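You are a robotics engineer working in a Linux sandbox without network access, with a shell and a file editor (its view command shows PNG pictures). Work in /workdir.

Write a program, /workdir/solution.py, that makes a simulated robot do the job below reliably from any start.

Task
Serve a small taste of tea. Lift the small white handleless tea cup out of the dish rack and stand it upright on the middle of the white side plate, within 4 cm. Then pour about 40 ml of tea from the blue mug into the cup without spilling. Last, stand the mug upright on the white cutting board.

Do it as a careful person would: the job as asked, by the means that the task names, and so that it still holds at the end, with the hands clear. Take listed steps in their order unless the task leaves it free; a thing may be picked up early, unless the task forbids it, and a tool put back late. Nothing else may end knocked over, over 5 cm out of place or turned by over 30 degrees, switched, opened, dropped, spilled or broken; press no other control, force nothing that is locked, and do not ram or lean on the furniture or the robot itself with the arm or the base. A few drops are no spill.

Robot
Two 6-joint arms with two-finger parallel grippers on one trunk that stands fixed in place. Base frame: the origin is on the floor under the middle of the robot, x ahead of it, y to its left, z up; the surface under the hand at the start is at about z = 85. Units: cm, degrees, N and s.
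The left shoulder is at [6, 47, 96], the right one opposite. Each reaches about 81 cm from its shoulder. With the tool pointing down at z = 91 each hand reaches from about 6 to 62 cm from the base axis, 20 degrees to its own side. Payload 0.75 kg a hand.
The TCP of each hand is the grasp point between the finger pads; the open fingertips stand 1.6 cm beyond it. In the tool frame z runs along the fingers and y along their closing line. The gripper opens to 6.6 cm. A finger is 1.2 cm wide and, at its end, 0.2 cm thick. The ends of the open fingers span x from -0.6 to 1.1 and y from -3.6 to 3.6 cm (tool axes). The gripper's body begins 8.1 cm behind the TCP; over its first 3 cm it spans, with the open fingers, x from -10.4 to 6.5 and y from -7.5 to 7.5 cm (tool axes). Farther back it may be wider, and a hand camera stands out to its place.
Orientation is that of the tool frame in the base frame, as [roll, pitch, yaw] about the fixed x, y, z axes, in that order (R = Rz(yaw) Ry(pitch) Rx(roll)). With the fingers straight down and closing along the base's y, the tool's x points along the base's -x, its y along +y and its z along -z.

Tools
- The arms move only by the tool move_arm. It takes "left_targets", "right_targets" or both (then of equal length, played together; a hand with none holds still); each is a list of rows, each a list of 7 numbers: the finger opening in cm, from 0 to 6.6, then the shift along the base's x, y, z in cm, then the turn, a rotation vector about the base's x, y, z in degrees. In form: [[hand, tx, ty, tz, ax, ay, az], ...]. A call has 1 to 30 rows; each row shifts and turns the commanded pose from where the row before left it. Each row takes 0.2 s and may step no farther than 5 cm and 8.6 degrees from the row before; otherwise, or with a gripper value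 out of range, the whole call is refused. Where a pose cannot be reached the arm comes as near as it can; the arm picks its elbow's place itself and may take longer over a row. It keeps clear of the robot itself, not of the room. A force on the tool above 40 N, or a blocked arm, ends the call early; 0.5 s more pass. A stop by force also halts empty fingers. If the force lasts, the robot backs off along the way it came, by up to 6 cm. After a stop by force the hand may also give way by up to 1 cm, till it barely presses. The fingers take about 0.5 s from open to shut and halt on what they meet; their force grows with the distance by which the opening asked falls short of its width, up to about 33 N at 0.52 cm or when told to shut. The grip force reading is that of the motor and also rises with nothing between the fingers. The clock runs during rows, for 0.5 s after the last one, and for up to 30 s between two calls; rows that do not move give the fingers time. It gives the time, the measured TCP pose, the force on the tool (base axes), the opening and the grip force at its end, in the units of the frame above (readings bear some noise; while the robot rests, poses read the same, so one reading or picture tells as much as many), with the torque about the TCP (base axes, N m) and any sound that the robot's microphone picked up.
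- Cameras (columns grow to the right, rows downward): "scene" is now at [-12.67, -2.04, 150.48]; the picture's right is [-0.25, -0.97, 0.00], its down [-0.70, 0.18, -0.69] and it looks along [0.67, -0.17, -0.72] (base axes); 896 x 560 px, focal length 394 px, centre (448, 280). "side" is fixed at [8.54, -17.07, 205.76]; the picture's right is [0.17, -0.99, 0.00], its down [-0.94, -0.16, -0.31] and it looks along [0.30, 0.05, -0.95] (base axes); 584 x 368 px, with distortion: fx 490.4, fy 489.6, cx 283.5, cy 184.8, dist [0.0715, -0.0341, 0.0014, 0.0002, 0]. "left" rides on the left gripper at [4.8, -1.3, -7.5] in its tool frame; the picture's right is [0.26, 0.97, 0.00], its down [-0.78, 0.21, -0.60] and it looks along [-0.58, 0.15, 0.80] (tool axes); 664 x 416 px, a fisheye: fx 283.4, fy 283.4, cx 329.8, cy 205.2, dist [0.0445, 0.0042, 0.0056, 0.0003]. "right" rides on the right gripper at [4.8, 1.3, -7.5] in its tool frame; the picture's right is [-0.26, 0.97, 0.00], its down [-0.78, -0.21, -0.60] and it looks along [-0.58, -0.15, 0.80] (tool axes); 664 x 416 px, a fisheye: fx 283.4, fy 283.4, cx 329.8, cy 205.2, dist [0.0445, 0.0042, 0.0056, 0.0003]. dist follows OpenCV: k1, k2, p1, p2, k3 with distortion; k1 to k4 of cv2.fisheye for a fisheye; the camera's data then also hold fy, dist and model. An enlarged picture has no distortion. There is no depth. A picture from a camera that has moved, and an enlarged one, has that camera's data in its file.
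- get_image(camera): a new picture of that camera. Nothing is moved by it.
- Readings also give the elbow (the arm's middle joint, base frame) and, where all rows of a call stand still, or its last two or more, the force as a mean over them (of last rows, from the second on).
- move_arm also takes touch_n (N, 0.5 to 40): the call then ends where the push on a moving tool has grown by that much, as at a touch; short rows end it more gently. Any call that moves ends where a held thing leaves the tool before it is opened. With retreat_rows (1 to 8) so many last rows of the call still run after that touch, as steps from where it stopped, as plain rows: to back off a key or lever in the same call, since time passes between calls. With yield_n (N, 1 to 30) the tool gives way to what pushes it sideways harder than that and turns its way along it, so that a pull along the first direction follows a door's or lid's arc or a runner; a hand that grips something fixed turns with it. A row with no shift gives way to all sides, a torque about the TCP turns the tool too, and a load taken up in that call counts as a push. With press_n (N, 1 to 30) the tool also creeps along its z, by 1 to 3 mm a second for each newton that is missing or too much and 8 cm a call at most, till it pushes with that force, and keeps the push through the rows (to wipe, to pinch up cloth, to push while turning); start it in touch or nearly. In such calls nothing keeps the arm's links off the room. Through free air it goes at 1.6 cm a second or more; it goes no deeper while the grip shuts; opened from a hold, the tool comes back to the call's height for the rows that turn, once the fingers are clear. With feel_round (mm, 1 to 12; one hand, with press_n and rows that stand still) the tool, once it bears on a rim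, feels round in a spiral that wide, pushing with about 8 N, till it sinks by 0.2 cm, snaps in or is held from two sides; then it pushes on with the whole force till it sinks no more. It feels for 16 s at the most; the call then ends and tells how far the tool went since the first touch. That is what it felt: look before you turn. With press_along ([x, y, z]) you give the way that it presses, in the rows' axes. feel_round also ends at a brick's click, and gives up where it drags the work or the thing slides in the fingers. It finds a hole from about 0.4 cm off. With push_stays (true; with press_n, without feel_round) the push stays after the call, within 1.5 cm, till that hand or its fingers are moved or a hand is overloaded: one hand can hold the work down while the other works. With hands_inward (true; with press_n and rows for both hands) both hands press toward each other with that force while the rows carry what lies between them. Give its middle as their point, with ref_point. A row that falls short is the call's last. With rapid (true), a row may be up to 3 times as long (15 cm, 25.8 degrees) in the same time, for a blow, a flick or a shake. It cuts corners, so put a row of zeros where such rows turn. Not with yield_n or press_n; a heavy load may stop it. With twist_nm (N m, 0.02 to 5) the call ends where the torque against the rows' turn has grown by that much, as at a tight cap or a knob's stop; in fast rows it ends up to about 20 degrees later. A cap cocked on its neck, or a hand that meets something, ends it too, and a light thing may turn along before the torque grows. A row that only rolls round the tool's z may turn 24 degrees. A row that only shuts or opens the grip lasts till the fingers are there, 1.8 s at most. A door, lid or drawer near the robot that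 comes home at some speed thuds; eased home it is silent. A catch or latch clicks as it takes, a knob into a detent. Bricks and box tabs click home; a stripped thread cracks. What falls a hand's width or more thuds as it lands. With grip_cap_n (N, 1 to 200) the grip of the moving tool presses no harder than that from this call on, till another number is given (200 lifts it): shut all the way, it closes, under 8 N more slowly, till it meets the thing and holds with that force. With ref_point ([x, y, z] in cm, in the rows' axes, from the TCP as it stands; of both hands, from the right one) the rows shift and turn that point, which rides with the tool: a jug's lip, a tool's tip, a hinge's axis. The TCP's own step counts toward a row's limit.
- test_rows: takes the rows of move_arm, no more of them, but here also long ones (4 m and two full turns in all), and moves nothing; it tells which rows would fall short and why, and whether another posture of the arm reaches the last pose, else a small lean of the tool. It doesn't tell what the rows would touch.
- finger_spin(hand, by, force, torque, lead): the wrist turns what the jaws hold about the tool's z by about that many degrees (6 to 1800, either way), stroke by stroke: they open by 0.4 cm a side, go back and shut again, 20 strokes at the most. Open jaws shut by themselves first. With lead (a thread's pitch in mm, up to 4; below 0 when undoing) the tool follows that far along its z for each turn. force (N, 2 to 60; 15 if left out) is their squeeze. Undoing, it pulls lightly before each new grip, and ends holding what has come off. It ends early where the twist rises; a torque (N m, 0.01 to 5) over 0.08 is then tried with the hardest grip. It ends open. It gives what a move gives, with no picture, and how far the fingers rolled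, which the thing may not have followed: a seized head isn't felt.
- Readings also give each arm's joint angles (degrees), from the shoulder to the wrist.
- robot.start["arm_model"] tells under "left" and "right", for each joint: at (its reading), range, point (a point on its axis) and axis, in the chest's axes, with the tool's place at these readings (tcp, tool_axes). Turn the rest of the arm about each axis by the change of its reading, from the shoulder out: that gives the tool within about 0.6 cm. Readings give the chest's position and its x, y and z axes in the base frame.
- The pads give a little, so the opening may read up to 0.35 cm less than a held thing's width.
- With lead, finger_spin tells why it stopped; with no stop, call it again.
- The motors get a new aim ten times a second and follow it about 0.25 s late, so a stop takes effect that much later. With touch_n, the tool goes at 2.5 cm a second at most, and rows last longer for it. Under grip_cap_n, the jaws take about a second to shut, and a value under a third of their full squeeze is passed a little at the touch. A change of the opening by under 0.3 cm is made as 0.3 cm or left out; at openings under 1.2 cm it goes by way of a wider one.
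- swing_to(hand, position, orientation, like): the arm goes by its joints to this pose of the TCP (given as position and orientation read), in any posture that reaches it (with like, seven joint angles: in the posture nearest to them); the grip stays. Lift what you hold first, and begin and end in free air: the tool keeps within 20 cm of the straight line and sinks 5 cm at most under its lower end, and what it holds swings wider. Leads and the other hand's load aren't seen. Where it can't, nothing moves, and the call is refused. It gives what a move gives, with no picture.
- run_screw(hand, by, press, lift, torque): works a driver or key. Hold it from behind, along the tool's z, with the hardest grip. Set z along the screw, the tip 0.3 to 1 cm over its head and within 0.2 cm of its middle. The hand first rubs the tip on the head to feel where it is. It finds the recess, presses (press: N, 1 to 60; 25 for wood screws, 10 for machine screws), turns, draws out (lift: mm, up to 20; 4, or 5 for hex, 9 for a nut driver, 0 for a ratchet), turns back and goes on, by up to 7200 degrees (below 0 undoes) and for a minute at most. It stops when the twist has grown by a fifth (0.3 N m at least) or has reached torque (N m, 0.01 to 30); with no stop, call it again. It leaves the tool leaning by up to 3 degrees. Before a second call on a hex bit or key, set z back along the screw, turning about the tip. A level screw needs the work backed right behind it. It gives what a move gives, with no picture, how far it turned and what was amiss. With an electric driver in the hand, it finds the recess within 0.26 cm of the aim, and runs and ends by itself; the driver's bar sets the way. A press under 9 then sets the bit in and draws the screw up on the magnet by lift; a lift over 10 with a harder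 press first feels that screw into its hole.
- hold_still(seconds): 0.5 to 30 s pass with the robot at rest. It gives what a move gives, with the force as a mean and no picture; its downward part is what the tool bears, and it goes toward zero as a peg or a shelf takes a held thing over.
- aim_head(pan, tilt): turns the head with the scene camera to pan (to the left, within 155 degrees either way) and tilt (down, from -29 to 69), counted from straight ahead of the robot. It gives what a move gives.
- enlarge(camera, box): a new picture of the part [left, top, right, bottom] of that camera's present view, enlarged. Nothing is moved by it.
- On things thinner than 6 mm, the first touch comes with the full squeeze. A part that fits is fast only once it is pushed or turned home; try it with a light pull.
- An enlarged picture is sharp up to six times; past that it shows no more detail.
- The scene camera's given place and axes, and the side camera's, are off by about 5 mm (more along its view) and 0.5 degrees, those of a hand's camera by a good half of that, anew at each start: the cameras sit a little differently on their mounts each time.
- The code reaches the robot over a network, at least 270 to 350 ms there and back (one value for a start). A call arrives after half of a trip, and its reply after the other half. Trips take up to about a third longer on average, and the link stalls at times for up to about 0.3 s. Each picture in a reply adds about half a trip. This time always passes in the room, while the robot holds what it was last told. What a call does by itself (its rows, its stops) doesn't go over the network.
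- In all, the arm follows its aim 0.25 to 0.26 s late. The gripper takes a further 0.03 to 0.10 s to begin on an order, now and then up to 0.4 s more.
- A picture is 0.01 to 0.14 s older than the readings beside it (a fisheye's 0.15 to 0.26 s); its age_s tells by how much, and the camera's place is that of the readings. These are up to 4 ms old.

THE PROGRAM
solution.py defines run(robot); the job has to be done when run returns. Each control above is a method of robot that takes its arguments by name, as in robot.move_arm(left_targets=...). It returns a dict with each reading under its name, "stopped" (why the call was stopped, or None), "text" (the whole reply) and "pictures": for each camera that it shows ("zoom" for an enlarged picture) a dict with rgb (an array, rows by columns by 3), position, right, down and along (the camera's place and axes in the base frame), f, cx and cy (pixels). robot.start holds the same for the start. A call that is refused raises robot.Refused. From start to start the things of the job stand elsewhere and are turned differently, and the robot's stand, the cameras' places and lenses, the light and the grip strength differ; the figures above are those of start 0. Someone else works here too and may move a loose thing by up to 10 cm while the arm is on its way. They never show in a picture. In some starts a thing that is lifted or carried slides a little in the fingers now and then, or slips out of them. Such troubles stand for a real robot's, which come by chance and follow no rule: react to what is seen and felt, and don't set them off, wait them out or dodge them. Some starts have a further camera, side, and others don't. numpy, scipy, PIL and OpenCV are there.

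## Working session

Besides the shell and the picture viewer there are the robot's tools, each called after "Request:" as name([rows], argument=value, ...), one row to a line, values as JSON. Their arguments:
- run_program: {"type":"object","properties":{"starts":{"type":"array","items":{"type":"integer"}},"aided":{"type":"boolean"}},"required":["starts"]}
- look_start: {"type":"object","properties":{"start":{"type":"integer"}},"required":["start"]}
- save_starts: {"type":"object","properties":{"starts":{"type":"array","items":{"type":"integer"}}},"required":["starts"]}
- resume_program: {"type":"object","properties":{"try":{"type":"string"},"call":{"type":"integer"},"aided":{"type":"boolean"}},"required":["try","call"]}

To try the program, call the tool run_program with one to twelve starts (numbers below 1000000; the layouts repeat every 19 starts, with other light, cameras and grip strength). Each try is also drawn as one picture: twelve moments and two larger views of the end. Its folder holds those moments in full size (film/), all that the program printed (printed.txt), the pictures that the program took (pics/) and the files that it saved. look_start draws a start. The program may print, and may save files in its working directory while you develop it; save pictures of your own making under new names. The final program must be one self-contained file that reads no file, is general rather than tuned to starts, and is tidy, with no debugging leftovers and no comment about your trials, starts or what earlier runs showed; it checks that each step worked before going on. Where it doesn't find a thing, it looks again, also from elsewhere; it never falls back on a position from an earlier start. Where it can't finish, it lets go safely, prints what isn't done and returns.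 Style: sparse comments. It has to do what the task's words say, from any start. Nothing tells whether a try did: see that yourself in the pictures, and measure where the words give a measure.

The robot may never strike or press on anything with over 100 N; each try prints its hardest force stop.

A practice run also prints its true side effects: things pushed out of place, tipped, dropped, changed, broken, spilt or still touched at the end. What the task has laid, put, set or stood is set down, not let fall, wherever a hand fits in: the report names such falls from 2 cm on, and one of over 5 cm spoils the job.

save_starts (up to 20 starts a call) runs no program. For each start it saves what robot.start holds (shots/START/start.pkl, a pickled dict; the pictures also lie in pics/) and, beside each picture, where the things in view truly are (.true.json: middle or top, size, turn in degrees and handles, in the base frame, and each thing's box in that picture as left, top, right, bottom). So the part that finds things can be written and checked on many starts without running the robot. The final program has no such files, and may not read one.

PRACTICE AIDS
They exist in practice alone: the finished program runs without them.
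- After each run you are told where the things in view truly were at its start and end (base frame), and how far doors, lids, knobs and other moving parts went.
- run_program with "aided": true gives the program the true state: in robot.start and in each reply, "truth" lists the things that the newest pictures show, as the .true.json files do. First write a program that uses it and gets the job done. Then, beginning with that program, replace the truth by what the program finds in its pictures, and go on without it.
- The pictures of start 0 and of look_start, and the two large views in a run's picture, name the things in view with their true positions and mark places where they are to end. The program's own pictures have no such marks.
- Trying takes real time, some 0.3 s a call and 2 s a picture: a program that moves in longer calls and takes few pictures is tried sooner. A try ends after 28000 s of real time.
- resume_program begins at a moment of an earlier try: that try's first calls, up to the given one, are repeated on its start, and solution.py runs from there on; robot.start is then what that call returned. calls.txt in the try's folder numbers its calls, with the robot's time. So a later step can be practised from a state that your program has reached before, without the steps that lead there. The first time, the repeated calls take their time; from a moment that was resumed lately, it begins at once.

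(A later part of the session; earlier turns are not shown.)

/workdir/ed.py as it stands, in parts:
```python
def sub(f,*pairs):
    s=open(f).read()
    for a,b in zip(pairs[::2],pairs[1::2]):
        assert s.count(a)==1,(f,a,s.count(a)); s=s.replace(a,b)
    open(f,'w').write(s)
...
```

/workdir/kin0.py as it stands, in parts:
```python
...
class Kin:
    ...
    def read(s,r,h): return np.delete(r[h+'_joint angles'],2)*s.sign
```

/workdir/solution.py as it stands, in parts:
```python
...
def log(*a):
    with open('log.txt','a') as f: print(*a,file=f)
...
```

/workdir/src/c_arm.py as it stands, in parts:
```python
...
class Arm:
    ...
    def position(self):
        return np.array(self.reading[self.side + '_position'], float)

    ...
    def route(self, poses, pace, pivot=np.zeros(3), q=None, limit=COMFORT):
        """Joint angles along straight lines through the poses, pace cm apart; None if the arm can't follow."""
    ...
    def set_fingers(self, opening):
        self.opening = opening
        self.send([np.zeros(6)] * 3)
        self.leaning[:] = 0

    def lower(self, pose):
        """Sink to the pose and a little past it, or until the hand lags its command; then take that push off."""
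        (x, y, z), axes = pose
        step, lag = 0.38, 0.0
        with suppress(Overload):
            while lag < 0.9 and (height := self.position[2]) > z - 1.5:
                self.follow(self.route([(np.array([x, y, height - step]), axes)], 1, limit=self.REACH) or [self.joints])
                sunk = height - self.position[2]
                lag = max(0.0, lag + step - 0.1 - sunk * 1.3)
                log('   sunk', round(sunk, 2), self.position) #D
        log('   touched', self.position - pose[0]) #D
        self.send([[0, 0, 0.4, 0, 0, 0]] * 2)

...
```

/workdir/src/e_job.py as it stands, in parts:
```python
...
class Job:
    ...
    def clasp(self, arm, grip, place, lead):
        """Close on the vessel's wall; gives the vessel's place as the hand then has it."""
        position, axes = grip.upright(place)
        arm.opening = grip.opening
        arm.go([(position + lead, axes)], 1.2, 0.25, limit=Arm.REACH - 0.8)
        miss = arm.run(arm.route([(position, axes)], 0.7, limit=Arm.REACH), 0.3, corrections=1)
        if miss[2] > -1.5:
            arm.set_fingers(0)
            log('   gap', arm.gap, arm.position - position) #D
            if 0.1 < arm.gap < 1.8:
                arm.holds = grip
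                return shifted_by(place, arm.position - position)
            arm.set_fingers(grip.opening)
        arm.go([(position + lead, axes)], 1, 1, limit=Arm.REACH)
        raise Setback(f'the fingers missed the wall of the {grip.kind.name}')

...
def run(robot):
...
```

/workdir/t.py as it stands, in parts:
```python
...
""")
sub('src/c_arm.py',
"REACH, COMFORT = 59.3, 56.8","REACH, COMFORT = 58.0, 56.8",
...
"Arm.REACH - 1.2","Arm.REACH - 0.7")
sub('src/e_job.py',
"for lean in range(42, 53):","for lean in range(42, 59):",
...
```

View /tmp/m.png

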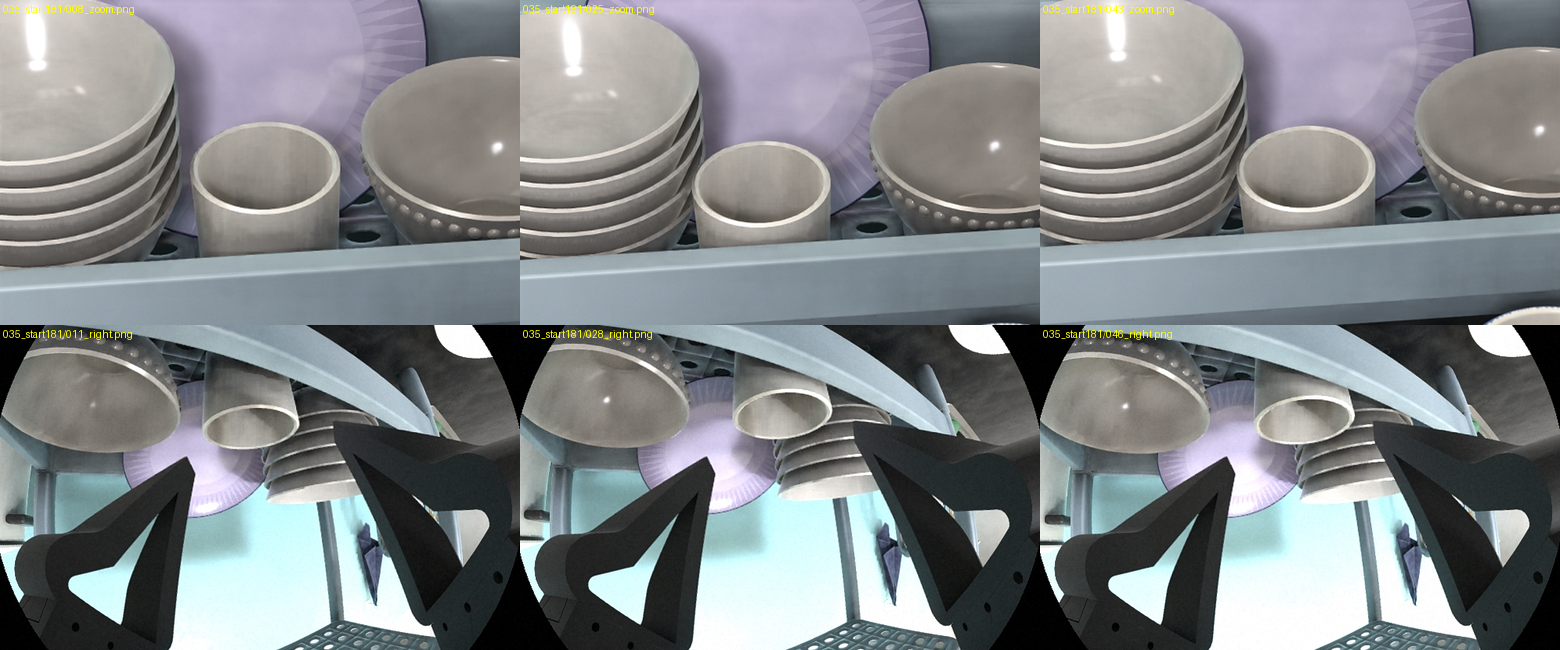

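```bash
cd /workdir && cat > st.py <<'E'
import glob,re,sys,numpy as np
def vec(s): return np.array([float(x) for x in s.split()])
print('rack clasp: cup-rack dx, miss z, gap, after-close dz')
for d in sorted(glob.glob('runs/03[1-9]*')):
    try: L=open(d+'/log.txt').read().split('\n')
    except: continue
    rack=None
    for i,l in enumerate(L):
        if l.startswith('   gap') and 'STEP the cup' in ' '.join(L[max(0,i-7):i]):
            m=re.search(r'at \[(.*?)\] miss \[(.*?)\]',L[i-1])
            if vec(m[1])[0]>50: print(d[5:], vec(m[2]), l.strip())
print('lowers')
for d in sorted(glob.glob('runs/03[3-9]*')):
    try: L=open(d+'/log.txt').read().split('\n')
    except: continue
    seq=[]
    for l in L:
        m=re.match(r'   sunk (\S+) \[(.*?)\]',l)
        if m: seq.append((float(m[1]),vec(m[2])[2]))
        m=re.match(r'   touched \[(.*?)\]',l)
        if m:
            t=vec(m[1])[2]; z0=seq[-1][1]-t if seq else 0
            lag=0; out=[]
            for s,z in seq:
                lag=max(0,lag+0.28-s*1.3); out.append(f'{z-z0:.1f}:{lag:.1f}')
            if len(sys.argv)>1: print(d[5:],' '.join(out[-11:]))
            seq=[]
E
python3 st.py x | cut -c1-170
```

```text
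rack clasp: cup-rack dx, miss z, gap, after-close dz
032_start107 [-0.19 -0.11 -0.65] gap 1.34 [0.07 0.09 0.53]
032_start156 [-0.05 -0.18 -0.73] gap 1.14 [0.02 0.12 0.46]
032_start161 [-0.16 -0.18 -0.67] gap 1.23 [-0.03  0.14  0.39]
032_start166 [-0.11 -0.19 -0.81] gap 0.76 [-0.03  0.21  0.51]
033_start107 [-0.05 -0.17 -0.64] gap 1.22 [0.07 0.13 0.5 ]
033_start127 [-0.12 -0.09 -0.92] gap 0.88 [0.04 0.18 0.6 ]
033_start152 [-0.25  0.04 -0.26] gap 1.3 [ 0.26 -0.02  0.21]
033_start161 [-0.18 -0.2  -0.71] gap 1.23 [-0.01  0.27  0.43]
033_start161 [-0.37 -0.09 -0.94] gap 0.77 [0.38 0.11 0.74]
033_start166 [-0.18 -0.15 -0.74] gap 0.79 [0.17 0.27 0.45]
033_start171 [-0.1  -0.21 -0.3 ] gap 1.25 [-0.04  0.14  0.13]
033_start171 [-0.29 -0.07 -0.96] gap 0.8 [0.22 0.17 0.63]
033_start172 [-0.02 -0.19 -0.91] gap 1.1 [-0.06  0.24  0.63]
033_start173 [ 0.05 -0.08 -0.67] gap 1.12 [0.   0.01 0.42]
033_start173 [-0.09 -0.19 -0.66] gap 1.18 [0.03 0.32 0.41]
033_start174 [-0.16 -0.13 -0.6 ] gap 1.09 [0.11 0.1  0.35]
033_start175 [-0.27 -0.03 -0.82] gap 1.08 [0.12 0.08 0.6 ]
035_start166 [-0.15 -0.08 -0.77] gap 0.79 [0.12 0.11 0.42]
035_start176 [-0.17 -0.18 -0.33] gap 1.08 [0.07 0.19 0.23]
035_start177 [-0.04 -0.18 -0.52] gap 1.14 [-0.03  0.17  0.35]
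035_start178 [-0.07 -0.18 -1.07] gap 0.75 [-0.16  0.34  0.58]
035_start179 [-0.22 -0.07 -0.77] gap 0.95 [0.01 0.13 0.53]
035_start180 [ 0.03 -0.19 -0.72] gap 0.91 [-0.05  0.26  0.35]
035_start181 [-0.39  0.01 -0.76] gap 0.81 [0.03 0.26 0.49]
035_start181 [-0.42 -0.11 -1.46] gap 0.58 [0.27 0.24 1.03]
035_start182 [-0.07 -0.22 -1.24] gap 0.78 [-0.21  0.33  0.91]
035_start183 [-0.09 -0.23 -0.72] gap 1.09 [0.02 0.23 0.46]
035_start184 [-0.11  0.04 -0.6 ] gap 1.01 [0.05 0.1  0.36]
035_start185 [-0.26 -0.16 -0.45] gap 1.27 [0.09 0.24 0.23]
035_start186 [-0.03 -0.24 -0.87] gap 1.01 [0.17 0.16 0.74]
lowers
033_start107 3.2:0.0 2.8:0.0 2.4:0.0 2.0:0.0 1.7:0.0 1.5:0.0 0.9:0.0 0.9:0.3 0.9:0.6 0.9:0.9 0.9:1.1
033_start107 0.8:0.1 0.7:0.3 0.7:0.5 0.6:0.7 0.4:0.7 0.4:1.0
033_start107 1.9:0.0 1.6:0.0 1.3:0.0 0.8:0.0 0.5:0.0 0.2:0.0 0.0:0.1 0.0:0.3 0.0:0.6 0.0:0.9 0.0:1.2
033_start107 2.5:0.0 2.0:0.0 2.2:0.6 1.8:0.3 1.4:0.0 0.9:0.0 0.2:0.0 0.0:0.1 0.0:0.4 0.0:0.6 0.0:0.9
033_start107 1.7:0.0 1.3:0.0 1.0:0.0 0.7:0.0 0.3:0.0 -0.1:0.0 -0.2:0.1 -0.3:0.3 -0.3:0.6 -0.3:0.8 -0.3:1.0
033_start127 2.4:0.0 1.8:0.0 1.7:0.1 1.5:0.1 1.1:0.0 0.7:0.0 0.4:0.0 0.4:0.3 0.4:0.5 0.3:0.7 0.4:1.0
033_start127 2.1:0.0 1.7:0.0 1.4:0.0 1.0:0.0 0.5:0.0 0.2:0.0 -0.0:0.1 -0.0:0.3 -0.0:0.6 -0.0:0.8 -0.1:1.1
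033_start127 2.0:0.0 1.6:0.0 1.0:0.0 0.9:0.0 0.4:0.0 0.4:0.2 0.3:0.3 0.2:0.6 0.1:0.7 -0.0:0.8 -0.0:1.1
033_start127 2.8:0.0 2.4:0.0 2.1:0.0 1.6:0.0 1.1:0.0 0.9:0.0 0.2:0.0 0.2:0.3 0.2:0.5 0.2:0.8 0.2:1.1
033_start127 1.9:0.0 1.5:0.0 1.0:0.0 0.7:0.0 0.3:0.0 -0.0:0.0 -0.1:0.2 -0.2:0.3 -0.2:0.6 -0.2:0.8 -0.3:1.0
033_start152 1.9:0.0 1.9:0.4 1.2:0.0 0.9:0.0 0.3:0.0 0.1:0.1 -0.2:0.0 -0.3:0.2 -0.3:0.4 -0.4:0.7 -0.4:1.0
033_start152 2.2:0.2 1.5:0.0 1.4:0.2 1.1:0.0 0.7:0.0 0.3:0.0 -0.0:0.0 -0.1:0.2 -0.1:0.5 -0.1:0.8 -0.1:1.0
033_start152 2.3:0.0 2.1:0.0 2.0:0.1 1.5:0.0 1.1:0.0 0.4:0.0 0.3:0.1 0.2:0.3 0.2:0.6 0.1:0.7 0.1:1.0
033_start152 2.3:0.0 2.1:0.0 1.8:0.0 1.4:0.0 1.0:0.0 0.5:0.0 0.4:0.1 0.3:0.3 0.3:0.6 0.3:0.9 0.3:1.1
033_start161 3.2:0.0 2.8:0.0 2.6:0.0 2.1:0.0 1.7:0.0 1.4:0.0 1.1:0.0 1.1:0.2 1.1:0.5 1.1:0.8 1.1:1.1
033_start161 2.8:0.0 2.2:0.0 1.9:0.0 1.5:0.0 1.0:0.0 0.8:0.0 0.2:0.0 0.2:0.2 0.2:0.5 0.1:0.7 0.1:1.0
033_start161 2.4:0.1 2.0:0.0 1.7:0.0 1.4:0.0 1.0:0.0 0.8:0.0 0.2:0.0 0.1:0.2 0.1:0.4 0.1:0.7 0.1:1.0
033_start161 1.1:0.0 0.7:0.0 0.4:0.0 0.1:0.0 -0.3:0.0 -0.7:0.0 -0.8:0.1 -0.8:0.4 -0.9:0.6 -0.9:0.8 -1.0:1.0
033_start166 2.4:0.0 2.0:0.0 1.6:0.0 1.3:0.0 0.8:0.0 0.5:0.0 0.1:0.0 0.1:0.3 0.1:0.6 0.1:0.8 0.1:1.1
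033_start166 2.2:0.0 1.8:0.0 1.5:0.0 1.0:0.0 0.7:0.0 0.2:0.0 -0.2:0.0 -0.2:0.2 -0.2:0.4 -0.2:0.7 -0.3:1.0
033_start166 2.5:0.0 1.9:0.0 1.8:0.2 1.5:0.0 0.9:0.0 0.8:0.2 0.4:0.0 0.3:0.3 0.3:0.5 0.3:0.8 0.3:1.1
033_start166 2.3:0.0 1.8:0.0 1.3:0.0 1.1:0.0 0.6:0.0 0.3:0.0 0.2:0.2 0.2:0.5 0.1:0.7 0.1:0.9 0.0:1.1
033_start166 1.4:0.0 1.1:0.0 0.9:0.0 0.4:0.0 0.3:0.2 0.0:0.1 0.0:0.4 0.0:0.7 0.0:0.9
033_start171 3.1:0.0 2.6:0.0 2.5:0.1 2.0:0.0 1.7:0.0 1.3:0.0 0.7:0.0 0.6:0.2 0.6:0.4 0.5:0.7 0.5:1.0
033_start171 1.8:0.0 1.5:0.0 1.2:0.0 0.9:0.0 0.5:0.0 0.2:0.0 0.2:0.3 0.2:0.5 0.2:0.8 0.2:1.1
033_start171 1.8:0.0 1.4:0.0 1.1:0.0 0.8:0.0 0.3:0.0 0.0:0.0 -0.2:0.0 -0.2:0.3 -0.2:0.6 -0.2:0.9 -0.2:1.2
033_start171 1.9:0.0 1.6:0.0 1.2:0.0 0.9:0.0 0.8:0.1 0.5:0.1 0.3:0.0 0.3:0.3 0.2:0.5 0.3:0.9 0.2:1.0
033_start171 1.8:0.0 1.3:0.0 1.1:0.1 0.6:0.0 0.2:0.0 0.2:0.2 0.2:0.5 0.2:0.8 0.2:1.1
033_start171 2.0:0.0 1.6:0.0 1.4:0.0 0.9:0.0 0.5:0.0 0.4:0.1 0.2:0.2 0.2:0.4 0.0:0.4 -0.0:0.7 -0.0:0.9
033_start172 2.8:0.0 2.3:0.0 1.9:0.0 1.9:0.2 1.4:0.0 0.7:0.0 0.6:0.2 0.6:0.4 0.6:0.6 0.6:0.9 0.6:1.2
033_start172 2.2:0.0 1.7:0.0 1.5:0.0 1.1:0.0 0.8:0.0 0.3:0.0 0.0:0.0 -0.1:0.2 -0.1:0.4 -0.1:0.7 -0.1:1.0
033_start172 2.3:0.0 1.9:0.0 1.6:0.0 1.2:0.0 0.8:0.0 0.5:0.0 0.3:0.0 0.2:0.2 0.2:0.5 0.2:0.8 0.2:1.0
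033_start172 2.0:0.0 1.7:0.0 1.2:0.0 0.8:0.0 0.3:0.0 0.0:0.0 -0.1:0.1 -0.2:0.3 -0.2:0.5 -0.2:0.8 -0.2:1.1
033_start173 2.5:0.0 2.3:0.1 2.1:0.0 1.7:0.0 1.3:0.0 1.1:0.0 0.9:0.1 0.9:0.3 0.9:0.6 0.8:0.8 0.8:1.0
033_start173 2.1:0.3 1.6:0.0 1.4:0.0 0.8:0.0 0.5:0.0 0.3:0.0 0.3:0.2 0.2:0.4 0.1:0.5 0.1:0.8 0.1:1.1
033_start173 2.2:0.0 1.8:0.0 1.4:0.0 1.1:0.0 0.7:0.0 0.4:0.0 0.1:0.0 0.1:0.3 0.1:0.5 0.0:0.7 0.0:1.0
033_start173 2.2:0.0 1.7:0.0 1.2:0.0 0.9:0.0 0.5:0.0 0.2:0.0 0.1:0.1 -0.1:0.2 -0.1:0.5 -0.1:0.8 -0.1:1.0
033_start174 2.6:0.0 2.2:0.0 1.9:0.0 1.5:0.0 1.1:0.0 0.7:0.0 0.5:0.0 0.5:0.3 0.4:0.5 0.4:0.8 0.4:1.0
033_start174 2.6:0.0 1.9:0.0 1.8:0.1 1.1:0.0 0.8:0.0 0.3:0.0 0.2:0.1 -0.0:0.1 -0.0:0.4 -0.0:0.7 0.0:1.0
033_start174 2.0:0.0 2.0:0.3 1.7:0.2 1.2:0.0 0.9:0.0 0.5:0.0 0.1:0.0 0.1:0.2 0.1:0.5 0.1:0.8 0.1:1.1
033_start174 1.9:0.0 1.5:0.0 1.2:0.0 0.8:0.0 0.5:0.0 0.2:0.0 0.1:0.2 0.1:0.4 0.0:0.6 0.0:0.9 0.0:1.1
033_start175 3.0:0.0 2.4:0.0 2.0:0.0 1.8:0.0 1.6:0.0 1.0:0.0 0.7:0.0 0.7:0.3 0.7:0.6 0.7:0.9 0.7:1.1
033_start175 2.4:0.0 2.0:0.0 1.6:0.0 1.2:0.0 0.8:0.0 0.4:0.0 0.4:0.2 0.3:0.4 0.3:0.7 0.2:0.8 0.2:1.0
033_start175 1.9:0.0 1.9:0.2 1.6:0.1 1.4:0.1 0.9:0.0 0.6:0.0 0.3:0.0 0.3:0.3 0.2:0.4 0.2:0.7 0.2:0.9
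033_start175 2.7:0.0 2.4:0.0 2.0:0.0 1.6:0.0 1.3:0.0 0.9:0.0 0.3:0.0 0.2:0.2 0.2:0.5 0.2:0.7 0.2:1.0
035_start166 1.9:0.0 1.6:0.0 1.3:0.0 1.0:0.0 0.6:0.0 0.2:0.0 0.0:0.0 0.0:0.3 0.0:0.6 0.0:0.8 0.0:1.1
035_start166 2.0:0.0 1.8:0.0 1.2:0.0 1.0:0.0 0.6:0.0 0.2:0.0 -0.1:0.0 -0.1:0.3 -0.2:0.5 -0.2:0.8 -0.2:1.0
035_start166 2.2:0.0 1.7:0.0 1.6:0.2 1.2:0.0 0.8:0.0 0.8:0.2 0.5:0.2 0.4:0.3 0.4:0.5 0.3:0.7 0.3:1.0
035_start166 2.2:0.0 1.9:0.0 1.5:0.0 0.9:0.0 0.5:0.0 0.1:0.0 0.1:0.2 -0.0:0.4 -0.0:0.6 -0.0:0.9 -0.1:1.1
035_start166 1.5:0.0 1.1:0.0 0.7:0.0 0.4:0.0 -0.0:0.0 -0.2:0.1 -0.2:0.2 -0.3:0.5 -0.3:0.8 -0.5:0.8 -0.6:0.9
035_start176 2.5:0.0 2.2:0.0 1.9:0.0 1.5:0.0 1.1:0.0 0.5:0.0 0.3:0.0 0.3:0.3 0.3:0.6 0.3:0.8 0.3:1.1
035_start176 2.3:0.0 1.8:0.0 1.4:0.0 1.1:0.0 0.7:0.0 0.3:0.0 0.1:0.0 0.1:0.3 0.1:0.6 0.1:0.9 0.1:1.1
035_start176 2.4:0.0 1.8:0.0 1.5:0.0 1.2:0.0 0.7:0.0 0.3:0.0 0.2:0.1 0.1:0.3 0.1:0.5 0.1:0.8 0.1:1.1
035_start176 2.5:0.0 2.1:0.0 1.7:0.0 1.3:0.0 1.0:0.0 0.5:0.0 0.2:0.0 0.2:0.3 0.2:0.5 0.2:0.7 0.2:1.0
035_start177 3.2:0.3 2.7:0.0 2.0:0.0 1.8:0.0 1.5:0.0 1.0:0.0 0.5:0.0 0.4:0.1 0.4:0.4 0.4:0.7 0.4:1.0
035_start177 2.1:0.0 1.6:0.0 1.3:0.0 1.0:0.0 0.5:0.0 0.4:0.1 0.3:0.3 0.2:0.5 0.2:0.7 0.0:0.7 0.0:1.0
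035_start177 2.5:0.0 2.4:0.2 1.8:0.0 1.6:0.0 0.8:0.0 0.8:0.2 0.4:0.0 0.4:0.3 0.4:0.5 0.3:0.7 0.3:1.0
035_start177 2.3:0.0 1.9:0.0 1.5:0.0 0.8:0.0 0.5:0.0 0.3:0.0 0.1:0.1 0.1:0.3 0.0:0.6 0.0:0.8 0.0:1.1
035_start178 2.5:0.0 2.2:0.0 1.8:0.0 1.4:0.0 1.0:0.0 0.7:0.0 0.3:0.0 0.2:0.2 0.2:0.4 0.2:0.7 0.2:1.0
035_start178 2.7:0.0 2.3:0.0 1.9:0.0 1.5:0.0 1.1:0.0 0.7:0.0 0.3:0.0 0.3:0.2 0.2:0.5 0.2:0.8 0.2:1.1
035_start178 2.5:0.0 2.1:0.0 1.4:0.0 1.2:0.0 0.9:0.0 0.5:0.0 0.1:0.0 0.1:0.3 0.1:0.5 0.1:0.8 0.1:1.1
035_start178 2.2:0.0 1.6:0.0 1.4:0.0 1.0:0.0 0.6:0.0 0.4:0.0 0.2:0.1 0.1:0.2 0.1:0.5 0.1:0.8 0.1:1.0
035_start178 2.0:0.0 1.6:0.0 1.2:0.0 0.8:0.0 0.5:0.0 0.0:0.0 -0.0:0.2 -0.1:0.4 -0.1:0.7 -0.1:0.9 -0.2:1.0
035_start179 2.8:0.0 2.5:0.0 2.2:0.0 1.8:0.0 1.4:0.0 1.0:0.0 0.7:0.0 0.7:0.3 0.7:0.5 0.7:0.8 0.7:1.1
035_start179 2.2:0.0 1.9:0.0 1.6:0.0 1.2:0.0 0.8:0.0 0.4:0.0 0.1:0.0 0.1:0.3 0.1:0.6 0.1:0.8 0.1:1.1
035_start179 2.2:0.0 1.8:0.0 1.4:0.0 1.0:0.0 0.6:0.0 0.3:0.0 0.2:0.2 0.2:0.4 0.0:0.5 -0.0:0.7 -0.0:1.0
035_start179 1.9:0.0 1.6:0.0 1.0:0.0 0.8:0.0 0.4:0.0 0.1:0.0 -0.2:0.0 -0.2:0.3 -0.2:0.5 -0.2:0.8 -0.2:1.1
035_start180 2.6:0.0 2.3:0.0 1.8:0.0 1.3:0.0 0.9:0.0 0.7:0.0 0.4:0.0 0.4:0.3 0.3:0.5 0.3:0.8 0.3:1.1
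035_start180 1.9:0.0 1.6:0.0 1.2:0.0 0.9:0.0 0.4:0.0 0.1:0.0 -0.0:0.1 -0.0:0.3 -0.1:0.6 -0.1:0.9 -0.1:1.1
035_start180 3.2:0.0 2.3:0.0 2.2:0.2 1.8:0.0 1.3:0.0 0.9:0.0 0.5:0.0 0.3:0.1 0.3:0.4 0.3:0.7 0.3:0.9
035_start180 2.4:0.0 2.0:0.0 1.6:0.0 1.1:0.0 0.7:0.0 0.5:0.0 0.3:0.0 0.2:0.2 0.2:0.5 0.2:0.8 0.2:1.0
035_start180 1.8:0.0 1.5:0.0 1.1:0.0 0.6:0.0 0.3:0.0 -0.0:0.0 -0.3:0.0 -0.3:0.2 -0.3:0.5 -0.3:0.8 -0.3:1.0
035_start181 3.2:0.0 2.8:0.0 2.0:0.0 1.9:0.1 1.7:0.1 1.1:0.0 1.1:0.3 1.0:0.5 1.0:0.7 1.0:1.0
035_start181 2.4:0.0 2.0:0.0 1.6:0.0 1.3:0.0 0.7:0.0 0.3:0.0 0.0:0.0 0.0:0.3 0.0:0.5 0.0:0.8 0.0:1.1
035_start181 2.2:0.0 2.1:0.2 1.8:0.0 1.1:0.0 0.8:0.0 0.7:0.2 0.7:0.4 0.6:0.6 0.3:0.5 0.3:0.8 0.3:1.1
035_start181 0.3:0.0 0.2:0.1 -0.0:0.1 -0.3:0.0 -0.4:0.2 -0.4:0.4 -0.8:0.3 -0.8:0.6 -1.0:0.5 -1.4:0.3 -1.7:0.1
035_start182 2.9:0.0 2.3:0.0 2.0:0.0 1.6:0.0 1.1:0.0 1.0:0.1 0.5:0.0 0.4:0.2 0.4:0.4 0.4:0.7 0.4:1.0
035_start182 2.0:0.0 1.6:0.0 1.1:0.0 0.8:0.0 0.3:0.0 0.0:0.0 -0.1:0.1 -0.1:0.4 -0.2:0.6 -0.2:0.9 -0.2:1.1
035_start182 2.3:0.0 1.9:0.0 1.6:0.0 1.0:0.0 0.6:0.0 0.2:0.0 -0.0:0.0 -0.1:0.2 -0.1:0.5 -0.1:0.8 -0.1:1.0
035_start182 0.6:0.0 0.4:0.0 0.1:0.0 0.1:0.3 0.0:0.5 0.0:0.7 -0.0:1.0
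035_start182 1.4:0.0 0.9:0.0 0.6:0.0 0.4:0.1 0.3:0.2 -0.0:0.1 -0.2:0.1 -0.2:0.4 -0.2:0.7 -0.3:0.8 -0.4:1.0
035_start183 2.9:0.0 2.5:0.0 2.1:0.0 1.7:0.0 1.3:0.0 0.8:0.0 0.6:0.1 0.6:0.4 0.6:0.6 0.6:0.9
035_start183 2.1:0.0 1.7:0.0 1.2:0.0 1.0:0.1 0.6:0.0 0.2:0.0 0.1:0.2 -0.0:0.3 -0.0:0.6 -0.0:0.9 -0.0:1.2
035_start183 1.8:0.0 1.7:0.1 1.0:0.0 0.8:0.0 0.3:0.0 0.1:0.0 -0.1:0.1 -0.1:0.3 -0.1:0.6 -0.1:0.9 -0.1:1.2
035_start183 1.6:0.0 1.1:0.0 0.8:0.0 0.4:0.0 0.0:0.0 -0.3:0.0 -0.4:0.2 -0.4:0.4 -0.4:0.7 -0.5:0.9 -0.5:1.2
035_start184 2.6:0.0 2.3:0.0 2.0:0.0 1.7:0.0 1.1:0.0 0.8:0.0 0.5:0.0 0.5:0.3 0.5:0.5 0.5:0.8 0.5:1.1
035_start184 2.2:0.0 2.0:0.0 1.6:0.0 1.2:0.0 0.9:0.0 0.6:0.0 0.2:0.0 0.1:0.2 0.1:0.5 0.1:0.7 0.1:1.0
035_start184 2.0:0.0 1.8:0.1 1.5:0.0 0.9:0.0 0.6:0.0 0.4:0.0 0.4:0.3 0.4:0.5 0.4:0.8 0.2:0.8 0.1:0.9
035_start184 2.3:0.0 2.0:0.0 1.4:0.0 1.1:0.0 0.7:0.0 0.5:0.0 0.1:0.0 0.0:0.2 -0.0:0.4 -0.1:0.7 -0.1:1.0
035_start184 1.7:0.0 1.3:0.0 0.9:0.0 0.6:0.0 0.2:0.0 -0.1:0.0 -0.2:0.2 -0.2:0.4 -0.3:0.6 -0.3:0.8 -0.5:0.9
035_start185 1.8:0.0 1.3:0.0 1.0:0.0 0.6:0.0 0.3:0.0 -0.2:0.0 -0.6:0.0 -0.6:0.3 -0.6:0.5 -0.7:0.8 -0.7:1.0
035_start185 2.5:0.0 2.1:0.0 1.6:0.0 1.2:0.0 0.7:0.0 0.2:0.0 -0.1:0.0 -0.1:0.3 -0.1:0.5 -0.1:0.8 -0.1:1.1
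035_start185 0.5:0.0 0.3:0.0 -0.0:0.0 -0.0:0.3 -0.0:0.5 -0.0:0.8 -0.0:1.1
035_start185 1.9:0.0 1.6:0.0 1.1:0.0 0.8:0.0 0.6:0.0 0.5:0.1 0.1:0.0 0.0:0.3 -0.1:0.4 -0.1:0.7 -0.1:0.9
035_start185 1.3:0.0 0.8:0.0 0.6:0.0 0.6:0.3 0.6:0.6 0.6:0.8 0.6:1.1
035_start185 1.9:0.0 1.7:0.0 1.3:0.0 1.0:0.0 0.7:0.0 0.3:0.0 0.3:0.2 0.1:0.3 0.0:0.5 -0.0:0.7 -0.0:1.0
035_start185 1.1:0.1 0.5:0.0 0.1:0.0 0.0:0.3 0.0:0.5 0.0:0.8 0.0:1.1
035_start185 1.1:0.0 0.8:0.0 0.4:0.0 0.2:0.0 0.2:0.3 0.1:0.5 0.1:0.7 -0.0:0.8 -0.3:0.8 -0.6:0.7 -1.0:0.4
035_start186 3.5:0.0 3.0:0.0 2.6:0.0 2.2:0.0 2.0:0.0 1.5:0.0 1.1:0.0 1.1:0.4 1.0:0.5 1.0:0.8 1.0:1.0
035_start186 2.0:0.0 1.7:0.0 1.2:0.0 0.8:0.0 0.4:0.0 0.1:0.0 -0.1:0.1 -0.1:0.4 -0.1:0.6 -0.1:0.9 -0.1:1.2
035_start186 2.6:0.0 2.1:0.0 1.6:0.0 1.2:0.0 0.9:0.0 0.5:0.0 0.2:0.0 0.1:0.2 0.1:0.4 0.0:0.7 0.0:0.9
035_start186 2.3:0.0 1.9:0.0 1.6:0.0 1.0:0.0 0.8:0.0 0.4:0.0 0.3:0.1 0.3:0.4 0.3:0.7 0.2:0.9 0.2:1.1
035_start186 2.6:0.0 2.2:0.0 1.8:0.0 1.4:0.0 1.1:0.0 0.7:0.0 0.1:0.0 0.1:0.2 0.1:0.5 0.1:0.8 0.1:1.0
```

```bash
cd /workdir && cat build.py dev.py ed.py; sed -n 18,30p runs/035_start181/calls.txt | cut -c1-160; head -5 runs/034_start171/calls.txt | cut -c1-200
```

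```text
import sys,glob
src=''.join(open(f).read() for f in sorted(glob.glob('/workdir/src/[a-e]_*.py')))
if len(sys.argv)>1 and sys.argv[1]=='final':
    src=''.join(l for l in src.splitlines(True) if not l.rstrip().endswith('#D'))
else:
    src+='''
np.set_printoptions(precision=2,suppress=True,linewidth=200)
def log(*a):
    with open('log.txt','a') as f: print(*a,file=f)
Kind.__repr__=lambda s:s.name
Grip.__repr__=lambda s:f'{s.kind.name}({s.out},{s.flip},{s.lean:.0f},{s.depth:.1f})'
Place.__repr__=lambda s:f'{s.at}@{s.yaw:.0f}'
def truth(job,tag):
    if job.robot.start.get('truth'):
        T=job.robot.get_image(camera='scene')['truth']
        log('   TRUE',tag,[(t['name'][-4:],t['centre'],t['yaw'],t['tilt'],t['foot_top_z'][0]) for t in T if t['name'] in('small tea cup','mug')])
'''
    if len(sys.argv)>1: src+=open(sys.argv[1]).read()
open('/workdir/solution.py','w').write(src)
import json, numpy as np, cv2
from PIL import Image
def load(f):
    p=json.load(open(f[:-4]+'.json'))
    for k in('position','right','down','along','dist'):
        if k in p: p[k]=np.array(p[k])
    p['rgb']=np.array(Image.open(f).convert('RGB')); return p
def draw(im,uv,col=(255,0,0),r=1):
    for u in np.asarray(uv).reshape(-1,2):
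        if np.all(np.abs(u)<1e4): cv2.circle(im,(int(round(u[0]*16)),int(round(u[1]*16))),int(r*16),col,-1,cv2.LINE_AA,4)
def plot(curves,xr,yr,size=(880,420),xs=.5):
    im=np.full((size[1],size[0],3),255,np.uint8)
    X=lambda x:((np.asarray(x)-xr[0])/(xr[1]-xr[0])*size[0]); Y=lambda y:((yr[1]-np.asarray(y))/(yr[1]-yr[0])*size[1])
    for x in np.arange(np.ceil(xr[0]/xs)*xs,xr[1],xs): cv2.line(im,(int(X(x)),0),(int(X(x)),size[1]),(220,220,220)); cv2.putText(im,f'{x:g}',(int(X(x))+2,size[1]-4),0,.4,(0,0,0))
    for y in np.linspace(*yr,5)[1:-1]: cv2.line(im,(0,int(Y(y))),(size[0],int(Y(y))),(220,220,220)); cv2.putText(im,f'{y:.2g}',(2,int(Y(y))-2),0,.4,(0,0,0))
    cols=[(0,0,0),(255,0,0),(0,160,0),(0,0,255),(255,140,0),(160,0,160),(0,170,170),(130,130,0),(130,130,130),(255,100,200)]
    for k,(x,y) in enumerate(curves):
        ok=np.isfinite(y); cv2.polylines(im,[np.c_[X(x)[ok],Y(y)[ok]].astype(np.int32)],False,cols[k%10],1,cv2.LINE_AA)
    return im
def sub(f,*pairs):
    s=open(f).read()
    for a,b in zip(pairs[::2],pairs[1::2]):
        assert s.count(a)==1,(f,a,s.count(a)); s=s.replace(a,b)
    open(f,'w').write(s)
def between(f,a,b,new):
    s=open(f).read(); i=s.index(a); j=s.index(b,i) if b else len(s); open(f,'w').write(s[:i]+new+s[j:])
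18 36.2 s get_image
19 36.9 s enlarge
20 37.5 s enlarge
21 43.0 s move_arm
22 43.4 s get_image
23 45.5 s move_arm
24 47.8 s move_arm
25 49.1 s move_arm
26 50.6 s move_arm
27 52.2 s move_arm
28 53.5 s move_arm
29 57.8 s move_arm
30 61.9 s move_arm
1 1.5 s move_arm
2 3.9 s move_arm
3 5.4 s aim_head
4 5.8 s get_image
5 6.4 s enlarge
```

```bash
cd /workdir && cat src/b_vis.py
```

```text
# ---------------------------------------------------------------- pictures

def project(pic, points):
    d = np.asarray(points, float) - pic['position']
    x, y, z = (d @ np.asarray(pic[axis]) for axis in ('right', 'down', 'along'))
    if pic.get('model') == 'fisheye':
        r = np.hypot(x, y) + 1e-9
        t = np.arctan2(r, z)
        scale = t * np.polyval([*pic['dist'][::-1], 1], t * t) / r
    else:
        scale = 1 / z
    return np.stack([pic['cx'] + pic['f'] * x * scale, pic['cy'] + pic.get('fy', pic['f']) * y * scale], -1)


def sample(image, uv):
    flat = uv.reshape(-1, 2).astype(np.float32)
    padded = np.concatenate([flat, np.zeros((-len(flat) % 1024, 2), np.float32)]).reshape(-1, 1024, 2)
    out = cv2.remap(image, padded, None, cv2.INTER_LINEAR, borderMode=cv2.BORDER_REPLICATE)
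    return out.reshape(-1, *image.shape[2:])[:len(flat)].reshape(*uv.shape[:-1], *image.shape[2:])


def whiteness(pic):
    return np.log(pic['rgb'].min(2).astype(np.float32) + 25)


def warmth(pic):
    rgb = pic['rgb'].astype(np.float32) + 25
    return np.log(rgb[..., 0] / rgb[..., 2])


def blueness(pic):
    r, g, b = np.moveaxis(pic['rgb'].astype(np.float32) + 12, 2, 0)
    return np.clip((np.log(b / r) - 0.45) / 0.3, 0, 1) * np.clip(np.log(b / g) / 0.2, 0, 1)


def slopes(image, sigma):
    """Gradient, scaled so that a step gives its own height."""
    smooth = cv2.GaussianBlur(image, (0, 0), sigma)
    return np.dstack([cv2.Sobel(smooth, cv2.CV_32F, *order) for order in ((1, 0), (0, 1))]) * sigma * 2.5 / 8


def edge_parts(slope, normal):
    """The fall in brightness along the normal, and the slope across it."""
    gx, gy, nx, ny = slope[..., 0], slope[..., 1], normal[..., 0], normal[..., 1]
    return -(gx * nx + gy * ny), np.abs(gx * ny - gy * nx)


def edge_score(slope, normal, full):
    fall, cross = edge_parts(slope, normal)
    return np.clip((fall - 1.5 * cross) / full, 0, 1)


def search_outline(pic, centre, span, shapes, step, blur, full):
    """Slide level outlines (points, normals) about centre; gives the best score, place and shape index."""
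    pad = int(max(np.abs(points).max() for points, _ in shapes) / step) + 2
    nx, ny = (int(s / step) for s in span)
    plane = centre + grid(np.arange(-nx - pad, nx + pad + 1) * step, np.arange(-ny - pad, ny + pad + 1) * step, 0)
    slope = slopes(sample(whiteness(pic), project(pic, plane)), blur / step)[..., ::-1]
    found = []
    for index, (points, normals) in enumerate(shapes):
        total = 0
        for (i, j), normal in zip(np.round(points[:, :2] / step).astype(int) + pad, normals.astype(np.float32)):
            total = total + edge_score(slope[i:i + 2 * nx + 1, j:j + 2 * ny + 1], normal, full)
        i, j = np.unravel_index(total.argmax(), total.shape)
        found.append((total[i, j] / len(points), plane[i + pad, j + pad], index))
    return max(found, key=lambda f: f[0])


def circles(edges):
    out = heading(np.arange(0, 360, 9.0))
    return np.vstack([r * out for r, _ in edges]), np.vstack([sign * out for _, sign in edges])


def find_plate(pic):
    score, at, _ = search_outline(pic, np.array([42, 0, COUNTER + PLATE_RIM]), (18, 50),
                                  [circles([(PLATE_RADIUS, 1)])], 0.25, 0.4, 0.5)
    return score, Place(at)


def find_board(pic):
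    along = np.linspace(-0.8, 0.8, 9)
    points = [[s, t, 0] for s in (-1, 1) for t in along[::2]] + [[t, s, 0] for s in (-1, 1) for t in along]
    points, normals = np.array(points) * [*BOARD_HALF, 0], np.trunc(points)
    yaws = np.arange(0, 180, 5.0)
    shapes = [(points @ rot_z(yaw).T, normals @ rot_z(yaw).T) for yaw in yaws]
    score, at, index = search_outline(pic, np.array([42, -10, COUNTER + BOARD_THICK]), (18, 55),
                                      shapes, 0.5, 0.6, 0.8)
    return score, Place(at, yaws[index])


def find_rack(pic):
    """The rack's front: two pale legs and a rail over the dark counter. Gives the middle between its feet."""
    leg = RACK_HALF - 1.3
    legs = [[0, s * leg, z] for s in (-1, 1) for z in (0.8, 2.5, 4.5)]
    rail = [[0, y, z] for y in np.linspace(-16, 16, 3) for z in (8.6, 10.2)]
    beside = [[0, s * leg + d, z] for s in (-1, 1) for d in (-2.8, 2.8) for z in (0.8, 2.5)]
    under = [[0, y, 6.6] for y in np.linspace(-16, 16, 5)] + [[0, s * leg, -1.2] for s in (-1, 1)]
    bright = cv2.GaussianBlur(whiteness(pic), (0, 0), 1.5)
    places = grid(np.arange(42, 62, 0.25), np.arange(-20, 20, 0.25), COUNTER).reshape(-1, 3)
    pale, dark = (sample(bright, project(pic, places[:, None] + part)) for part in (legs + rail, beside + under))
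    usual = np.median(pale, 1, keepdims=True)
    score = np.minimum(pale, usual).mean(1) - np.minimum(dark, usual).mean(1)
    return score.max(), Place(places[score.argmax()])


def find_mug(pic):
    """A blue wall under a mouth that is not blue."""
    places = grid(np.arange(25, 58, 0.5), np.arange(-62, 45, 0.5), COUNTER + MUG.height).reshape(-1, 3)
    facing = np.degrees(np.arctan2(*(pic['position'] - places)[:, 1::-1].T))
    side = places[:, None] + 3.7 * heading(facing[:, None] + np.linspace(-70, 70, 5))
    wall = np.concatenate([side - UP * drop for drop in (1.2, 4.5, 8)], 1)
    mouth = places[:, None] + 3.2 * heading(np.arange(0, 360, 45.0))
    blue = cv2.GaussianBlur(blueness(pic), (0, 0), 1.5)
    score = sample(blue, project(pic, wall)).mean(1) - sample(blue, project(pic, mouth)).mean(1)
    return score.max(), Place(places[score.argmax()])


def find_handle(pic, rim):
    """The yaw at which a handle best explains the blue outside the mug's body."""
    body = np.zeros(pic['rgb'].shape[:2], np.uint8)
    ends = np.vstack([ring(rim - UP * drop, UP, MUG.radius + 0.15, 48) for drop in (0, MUG.height)])
    cv2.fillConvexPoly(body, cv2.convexHull(project(pic, ends).astype(np.int32)), 1)
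    gain = (blueness(pic) - 0.4) * (1 - body)
    width = int(1.1 * pic['f'] / norm(rim - pic['position']))

    def score(yaw):
        line = project(pic, rim + HANDLE @ rot_z(yaw).T).astype(np.int32)
        return gain[cv2.polylines(np.zeros_like(body), [line], False, 1, width) > 0].sum()
    return max(np.arange(-180, 180, 4.0), key=score)


def outline(pic, centre, normal, radius, count):
    uv = project(pic, ring(centre, normal, radius, count))
    tangent = np.roll(uv, -1, 0) - np.roll(uv, 1, 0)
    out = np.c_[tangent[:, 1], -tangent[:, 0]]
    out /= norm(out, axis=1, keepdims=True) + 1e-9
    return uv, out * np.sign(np.sum(out * (uv - uv.mean(0))))


def fit_rim(pic, image, centre, normal, edges, span, depth, tilt, full=0.08):
    """Fit a rim's circles; span, depth and tilt say how far it may be off across the view, along it and in angle.

    Gives its centre, its normal and the share of it that lies on edges in the picture.
    """
    view, distance = unit(centre - pic['position']), norm(centre - pic['position'])
    sideways = np.array(across(view))
    pixels = (project(pic, centre + 0.1 * sideways) - project(pic, centre)) * 10
    per_cm = norm(pixels[0])

    steps = np.arange(-span, span + 1e-6, 0.12)
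    shifts = grid(steps, steps, 0).reshape(-1, 3)[:, :2]
    shifts = shifts[norm(shifts, axis=1) <= span]
    slope = slopes(image, max(1.0, 0.09 * per_cm))
    layers = int(depth / distance / 0.03)
    starts = []
    for farther in np.arange(-layers, layers + 1) * 0.03:
        middle, score = centre + view * distance * farther, 0
        for radius, sign in edges:
            uv, out = outline(pic, middle, normal, radius, 48)
            score = score + edge_score(sample(slope, uv + (shifts @ pixels)[:, None]), sign * out, full).mean(1)
        starts.append((score.max(), middle + shifts[score.argmax()] @ sideways * (1 + farther)))
    x = np.r_[max(starts, key=lambda s: s[0])[1], 0, 0]

    leans = np.array(across(normal))

    def pose(x):
        return x[:3], unit(normal + np.radians(x[3:]) @ leans)

    def misses(x):
        return np.concatenate([((project(pic, ring(*pose(x), r, 120)) - uv) * out).sum(1) for r, uv, out in marks])

    def residuals(x):
        e = misses(x) / max(0.7, 0.2 * reach * per_cm)
        return np.r_[np.sqrt(weights * np.log1p(e * e)) * np.sign(e), 2 * x[3:] / tilt,
                     2 * (x[:3] - centre) @ view / depth]

    slope = slopes(image, max(1.0, 0.035 * per_cm))
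    for reach in (0.3, 0.2, 0.12, 0.08):
        s = np.linspace(-1, 1, 25) * max(2.0, reach * per_cm)
        marks, weights = [], np.zeros(0)
        for radius, sign in edges:
            uv, out = outline(pic, *pose(x), radius, 120)
            fall, cross = edge_parts(sample(slope, uv[:, None] + s[:, None] * out[:, None]), sign * out[:, None])
            inner = fall[:, 1:-1]
            peak = (inner >= fall[:, 2:]) & (inner >= fall[:, :-2]) & (inner > 1.5 * cross[:, 1:-1])
            merit = peak * np.minimum(inner / full, 2) * np.exp(-0.7 * (s[1:-1] / s[-1]) ** 2)
            k = merit.argmax(1) + 1
            lo, mid, hi = (fall[np.arange(120), k + d] for d in (-1, 0, 1))
            offset = s[k] + (s[1] - s[0]) * np.clip(0.5 * (lo - hi) / np.minimum(lo - 2 * mid + hi, -1e-9), -0.5, 0.5)
            inside = ((uv > 2) & (uv < np.array(image.shape[::-1]) - 3)).all(1)
            marks.append((radius, uv + offset[:, None] * out, out))
            weights = np.r_[weights, np.minimum(merit.max(1), 1) * (merit.max(1) > 0.25) * inside]
        x = least_squares(residuals, x, method='lm', max_nfev=60).x
    return *pose(x), float(np.mean((weights > 0) * (np.abs(misses(x)) < max(1.0, 0.04 * per_cm))))


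def fit_vessel(pic, kind, centre, normal, span, depth, tilt):
    image, full = (warmth(pic) + whiteness(pic) / 2, 0.3) if kind is MUG else (whiteness(pic), 0.08)
    return fit_rim(pic, image, centre, normal, kind.edges, span, depth, tilt, full)


def read_tea(pic, kind, rim):
    """Millilitres in a standing vessel from where its far wall turns brown, and whether that line is in sight.

    Without the line it gives the most that could lie hidden.
    """
    step, eye = 0.03, pic['position']
    depths = np.arange(1.0, kind.depth, step)
    wall = rim + kind.inner * heading(bearing(rim - eye) + np.linspace(-25, 25, 41)) - depths[:, None, None] * UP
    through = eye + (wall - eye) * (rim[2] - eye[2]) / (wall[..., 2:] - eye[2])
    visible = apart(through, rim) < kind.inner - 0.12
    colours = sample(pic['rgb'].astype(np.float32), project(pic, wall))
    red, _, blue = np.log([np.median(c[v], 0) + 5 for c, v in zip(colours, visible) if v.sum() >= 8]).T

    def shifted(profile, cm):
        return profile[np.clip(np.arange(len(profile)) + round(cm / step), 0, len(profile) - 1)]
    brown = red - blue
    above = np.median([shifted(brown, -cm) for cm in np.arange(0.25, 0.9, 0.06)], 0)
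    bare = np.maximum(above, np.median(brown[:len(brown) * 2 // 3]))
    darker = shifted(blue, -0.4) - shifted(blue, -0.05)
    tea = (brown - bare > 0.1) & (shifted(brown, 0.3) - bare > 0.18) & (darker > 0.2)
    depth = depths[tea.argmax()] - 0.1 if tea.any() else depths[len(brown) - 1] - 0.3
    return np.pi * kind.inner ** 2 * (kind.depth - depth), bool(tea.any())


# ---------------------------------------------------------------- pouring

READY_TILT, SWING_ROWS, HOLD_ROWS = 60.0, 7, 2


def lip_height(tilt):
    """Above the middle of the cup's rim, so that the mug's wall clears that rim."""
    return 1.5 + CUP.radius / np.tan(np.radians(tilt))


def dose_tilts(start, peak, per_row=1):
    """One brisk tip and return: a slow trickle would cling to the mug's wall."""
    u = np.arange(1, SWING_ROWS * per_row + 1) / (SWING_ROWS * per_row)
    rise = u - np.sin(2 * np.pi * u) / (2 * np.pi)
    return start + (peak - start) * np.r_[rise, np.ones(HOLD_ROWS * per_row), 1 - rise]


def dose_volume(tea, peak):
    """Millilitres that one dose takes from a mug with this much tea, as flow over a weir."""
    r, heads, left = MUG.inner, np.linspace(0, 2.5, 26), tea
    stations = (np.arange(24) + 0.5) * MUG.depth / 24
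    for tilt in np.radians(79 + 1.2 * (dose_tilts(READY_TILT, peak, 4) - 79)):
        wet = np.clip((heads[:, None] + stations * np.cos(tilt)) / np.sin(tilt), 0, 2 * r)
        held = (r * r * np.arccos(1 - wet / r) - (r - wet) * np.sqrt(wet * (2 * r - wet))).mean(1) * MUG.depth
        left -= 0.05 * 104 * np.interp(left, held, heads) ** 2.25
    return tea - left


def dose_peak(tea, amount):
    most = 90.0
    if dose_volume(tea, most) <= amount:
        return most
    if dose_volume(tea, READY_TILT) >= amount:
        return READY_TILT
    return brentq(lambda peak: dose_volume(tea, peak) - amount, READY_TILT, most, xtol=0.02)
```

```bash
cd /workdir && cp -r src src_v6 && python3 - <<'E'
from ed import *
sub('src/e_job.py',
"""        miss = arm.run(arm.route([(position, axes)], 0.7, limit=Arm.REACH), 0.3, corrections=1)
        if miss[2] > -1.5:
""",
"""        miss = arm.run(arm.route([(position, axes)], 0.7, limit=Arm.REACH), 0.3, corrections=1)
        if -2.2 < miss[2] < -1.1:  # astride the wall, but a finger rests on something beside it
            arm.set_fingers(1.8)
            miss = arm.run(arm.route([(position, axes)], 0.7, limit=Arm.REACH), 0.3, corrections=1)
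        if miss[2] > -1.5:
""")
sub('src/c_arm.py',
"""            while lag < 0.9 and (height := self.position[2]) > z - 1.5:
""",
"""            while (height := self.position[2]) > z - 1.5 and lag < np.interp(height - z, (0.5, 1.5), (0.55, 0.9)):
""")
E
python3 build.py; sed -n 8,20p runs/035_start181/calls.txt
```

```text
8 14.6 s move_arm
9 15.0 s get_image
10 17.4 s move_arm
11 19.6 s move_arm
12 20.9 s move_arm
13 22.6 s move_arm
14 26.3 s move_arm
15 30.4 s move_arm
16 34.5 s move_arm
17 35.9 s aim_head
18 36.2 s get_image
19 36.9 s enlarge
20 37.5 s enlarge
```

Request:
resume_program(try="035_start181", call=17, aided=true)

```text
start 181: the program ran to its end; ended at 370 s after 213 calls; force stops 0; side effects: none; picture: runs/036_start181/film.png
truly, at the start (base frame, cm): small tea cup middle [58.0, -2.8, 93.2], turned -90.0 degrees; side plate top [36.8, 13.7, 85.6], turned -179.0 degrees; mug middle [45.3, -9.8, 89.7], turned 76.0 degrees; board top [41.8, -41.4, 86.1], turned -114.0 degrees; beaded rice bowl middle [62.1, -11.3, 123.6], turned -60.0 degrees; dish rack middle [63.0, 0.7, 106.0], turned -90.0 degrees; beaded rice bowl middle [60.3, -12.8, 92.8], turned -90.0 degrees; side plate middle [36.8, 13.7, 86.0], turned -179.0 degrees; cream soup bowl middle [60.2, 6.5, 97.8], turned -90.0 degrees; cream soup bowl middle [60.2, 6.4, 96.4], turned -90.0 degrees
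truly, at the end (base frame, cm): small tea cup middle [36.9, 12.3, 89.1], turned -61.0 degrees; side plate top [36.8, 13.7, 85.6], turned -179.0 degrees; mug middle [42.0, -42.7, 90.8], turned -20.0 degrees; board top [41.8, -41.4, 86.1], turned -114.0 degrees; plastic board middle [41.8, -41.4, 85.5], turned -114.0 degrees; scrubbing brush middle [63.0, -52.7, 89.2], turned -90.0 degrees
truly, parts that move: rice cooker heat dial turns from 210 (shut) to 0 (open) degrees: 210 at the start, 210 to 210 on the way, 210 at the end
Done: about 39 ml in the cup.
```

```bash
cd /workdir && grep -n "STEP the cup" -A14 runs/036_start181/log.txt | cut -c1-160 | head -40; grep touched runs/036_start181/log.txt
```

```text
8:STEP the cup on the middle of the plate
9-right at [ 52.95  -5.05 101.58] miss [-0.02 -0.2  -0.38] corr 0 q [42 29 68  0 41  0] gap 6.61 t 45.1
10-   sight cup [ 0.7  -0.3   0.01] [ 2.82 -3.09 57.15] 0.88
11-   offset [ 0.94 -0.56  0.09]
12-right at [54.87 -2.01 99.24] miss [-0.06 -0.07  0.05] corr 0 q [43 38 56 -1 44  1] gap 2.9 t 47.6
13-right at [56.01 -1.09 97.09] miss [-0.31 -0.18 -1.6 ] corr 0 q [43 42 53  0 43  1] gap 2.9 t 52.6
14-right at [55.93 -0.96 96.85] miss [-0.23 -0.31 -1.36] corr 0 q [43 43 52 -1 44  1] gap 1.77 t 58.7
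15-   gap 0.52 [0.07 0.59 1.19]
16-right at [ 54.89  -1.49 103.76] miss [0.   0.03 0.53] corr 2 q [43 37 51 -1 48  1] gap 0.52 t 69.1
17-   TRUE lifted [(' cup', [56.4, -2.4, 100.4], -93.0, 6, 96.5), ('mug', [45.3, -9.8, 89.7], 76.0, 0, 85.0)]
18-right at [ 44.84  -1.03 105.98] miss [-0.24 -0.25 -0.41] corr 0 q [52 22 70 -9 47 14] gap 0.52 t 78.2
19-   TRUE drawn [(' cup', [46.4, -2.1, 102.8], -93.0, 5, 99.1), ('mug', [45.3, -9.8, 89.7], 76.0, 0, 85.0)]
20-carry cup(132,1,32,0.8) 4.8 [36.  13.  92.6]@30
21-right at [34.77 13.54 95.31] miss [-0.03  0.01  0.06] corr 0 q [ 63  43  52   6  46 -12] gap 0.52 t 87.3
22-   plate 0.85 [36.75 13.   87.  ]@0
   touched [ 0.06 -0.08  1.09]
   touched [0.05 0.07 0.03]
   touched [ 0.02 -0.08  0.35]
   touched [ 0.13 -0.05 -0.44]
```

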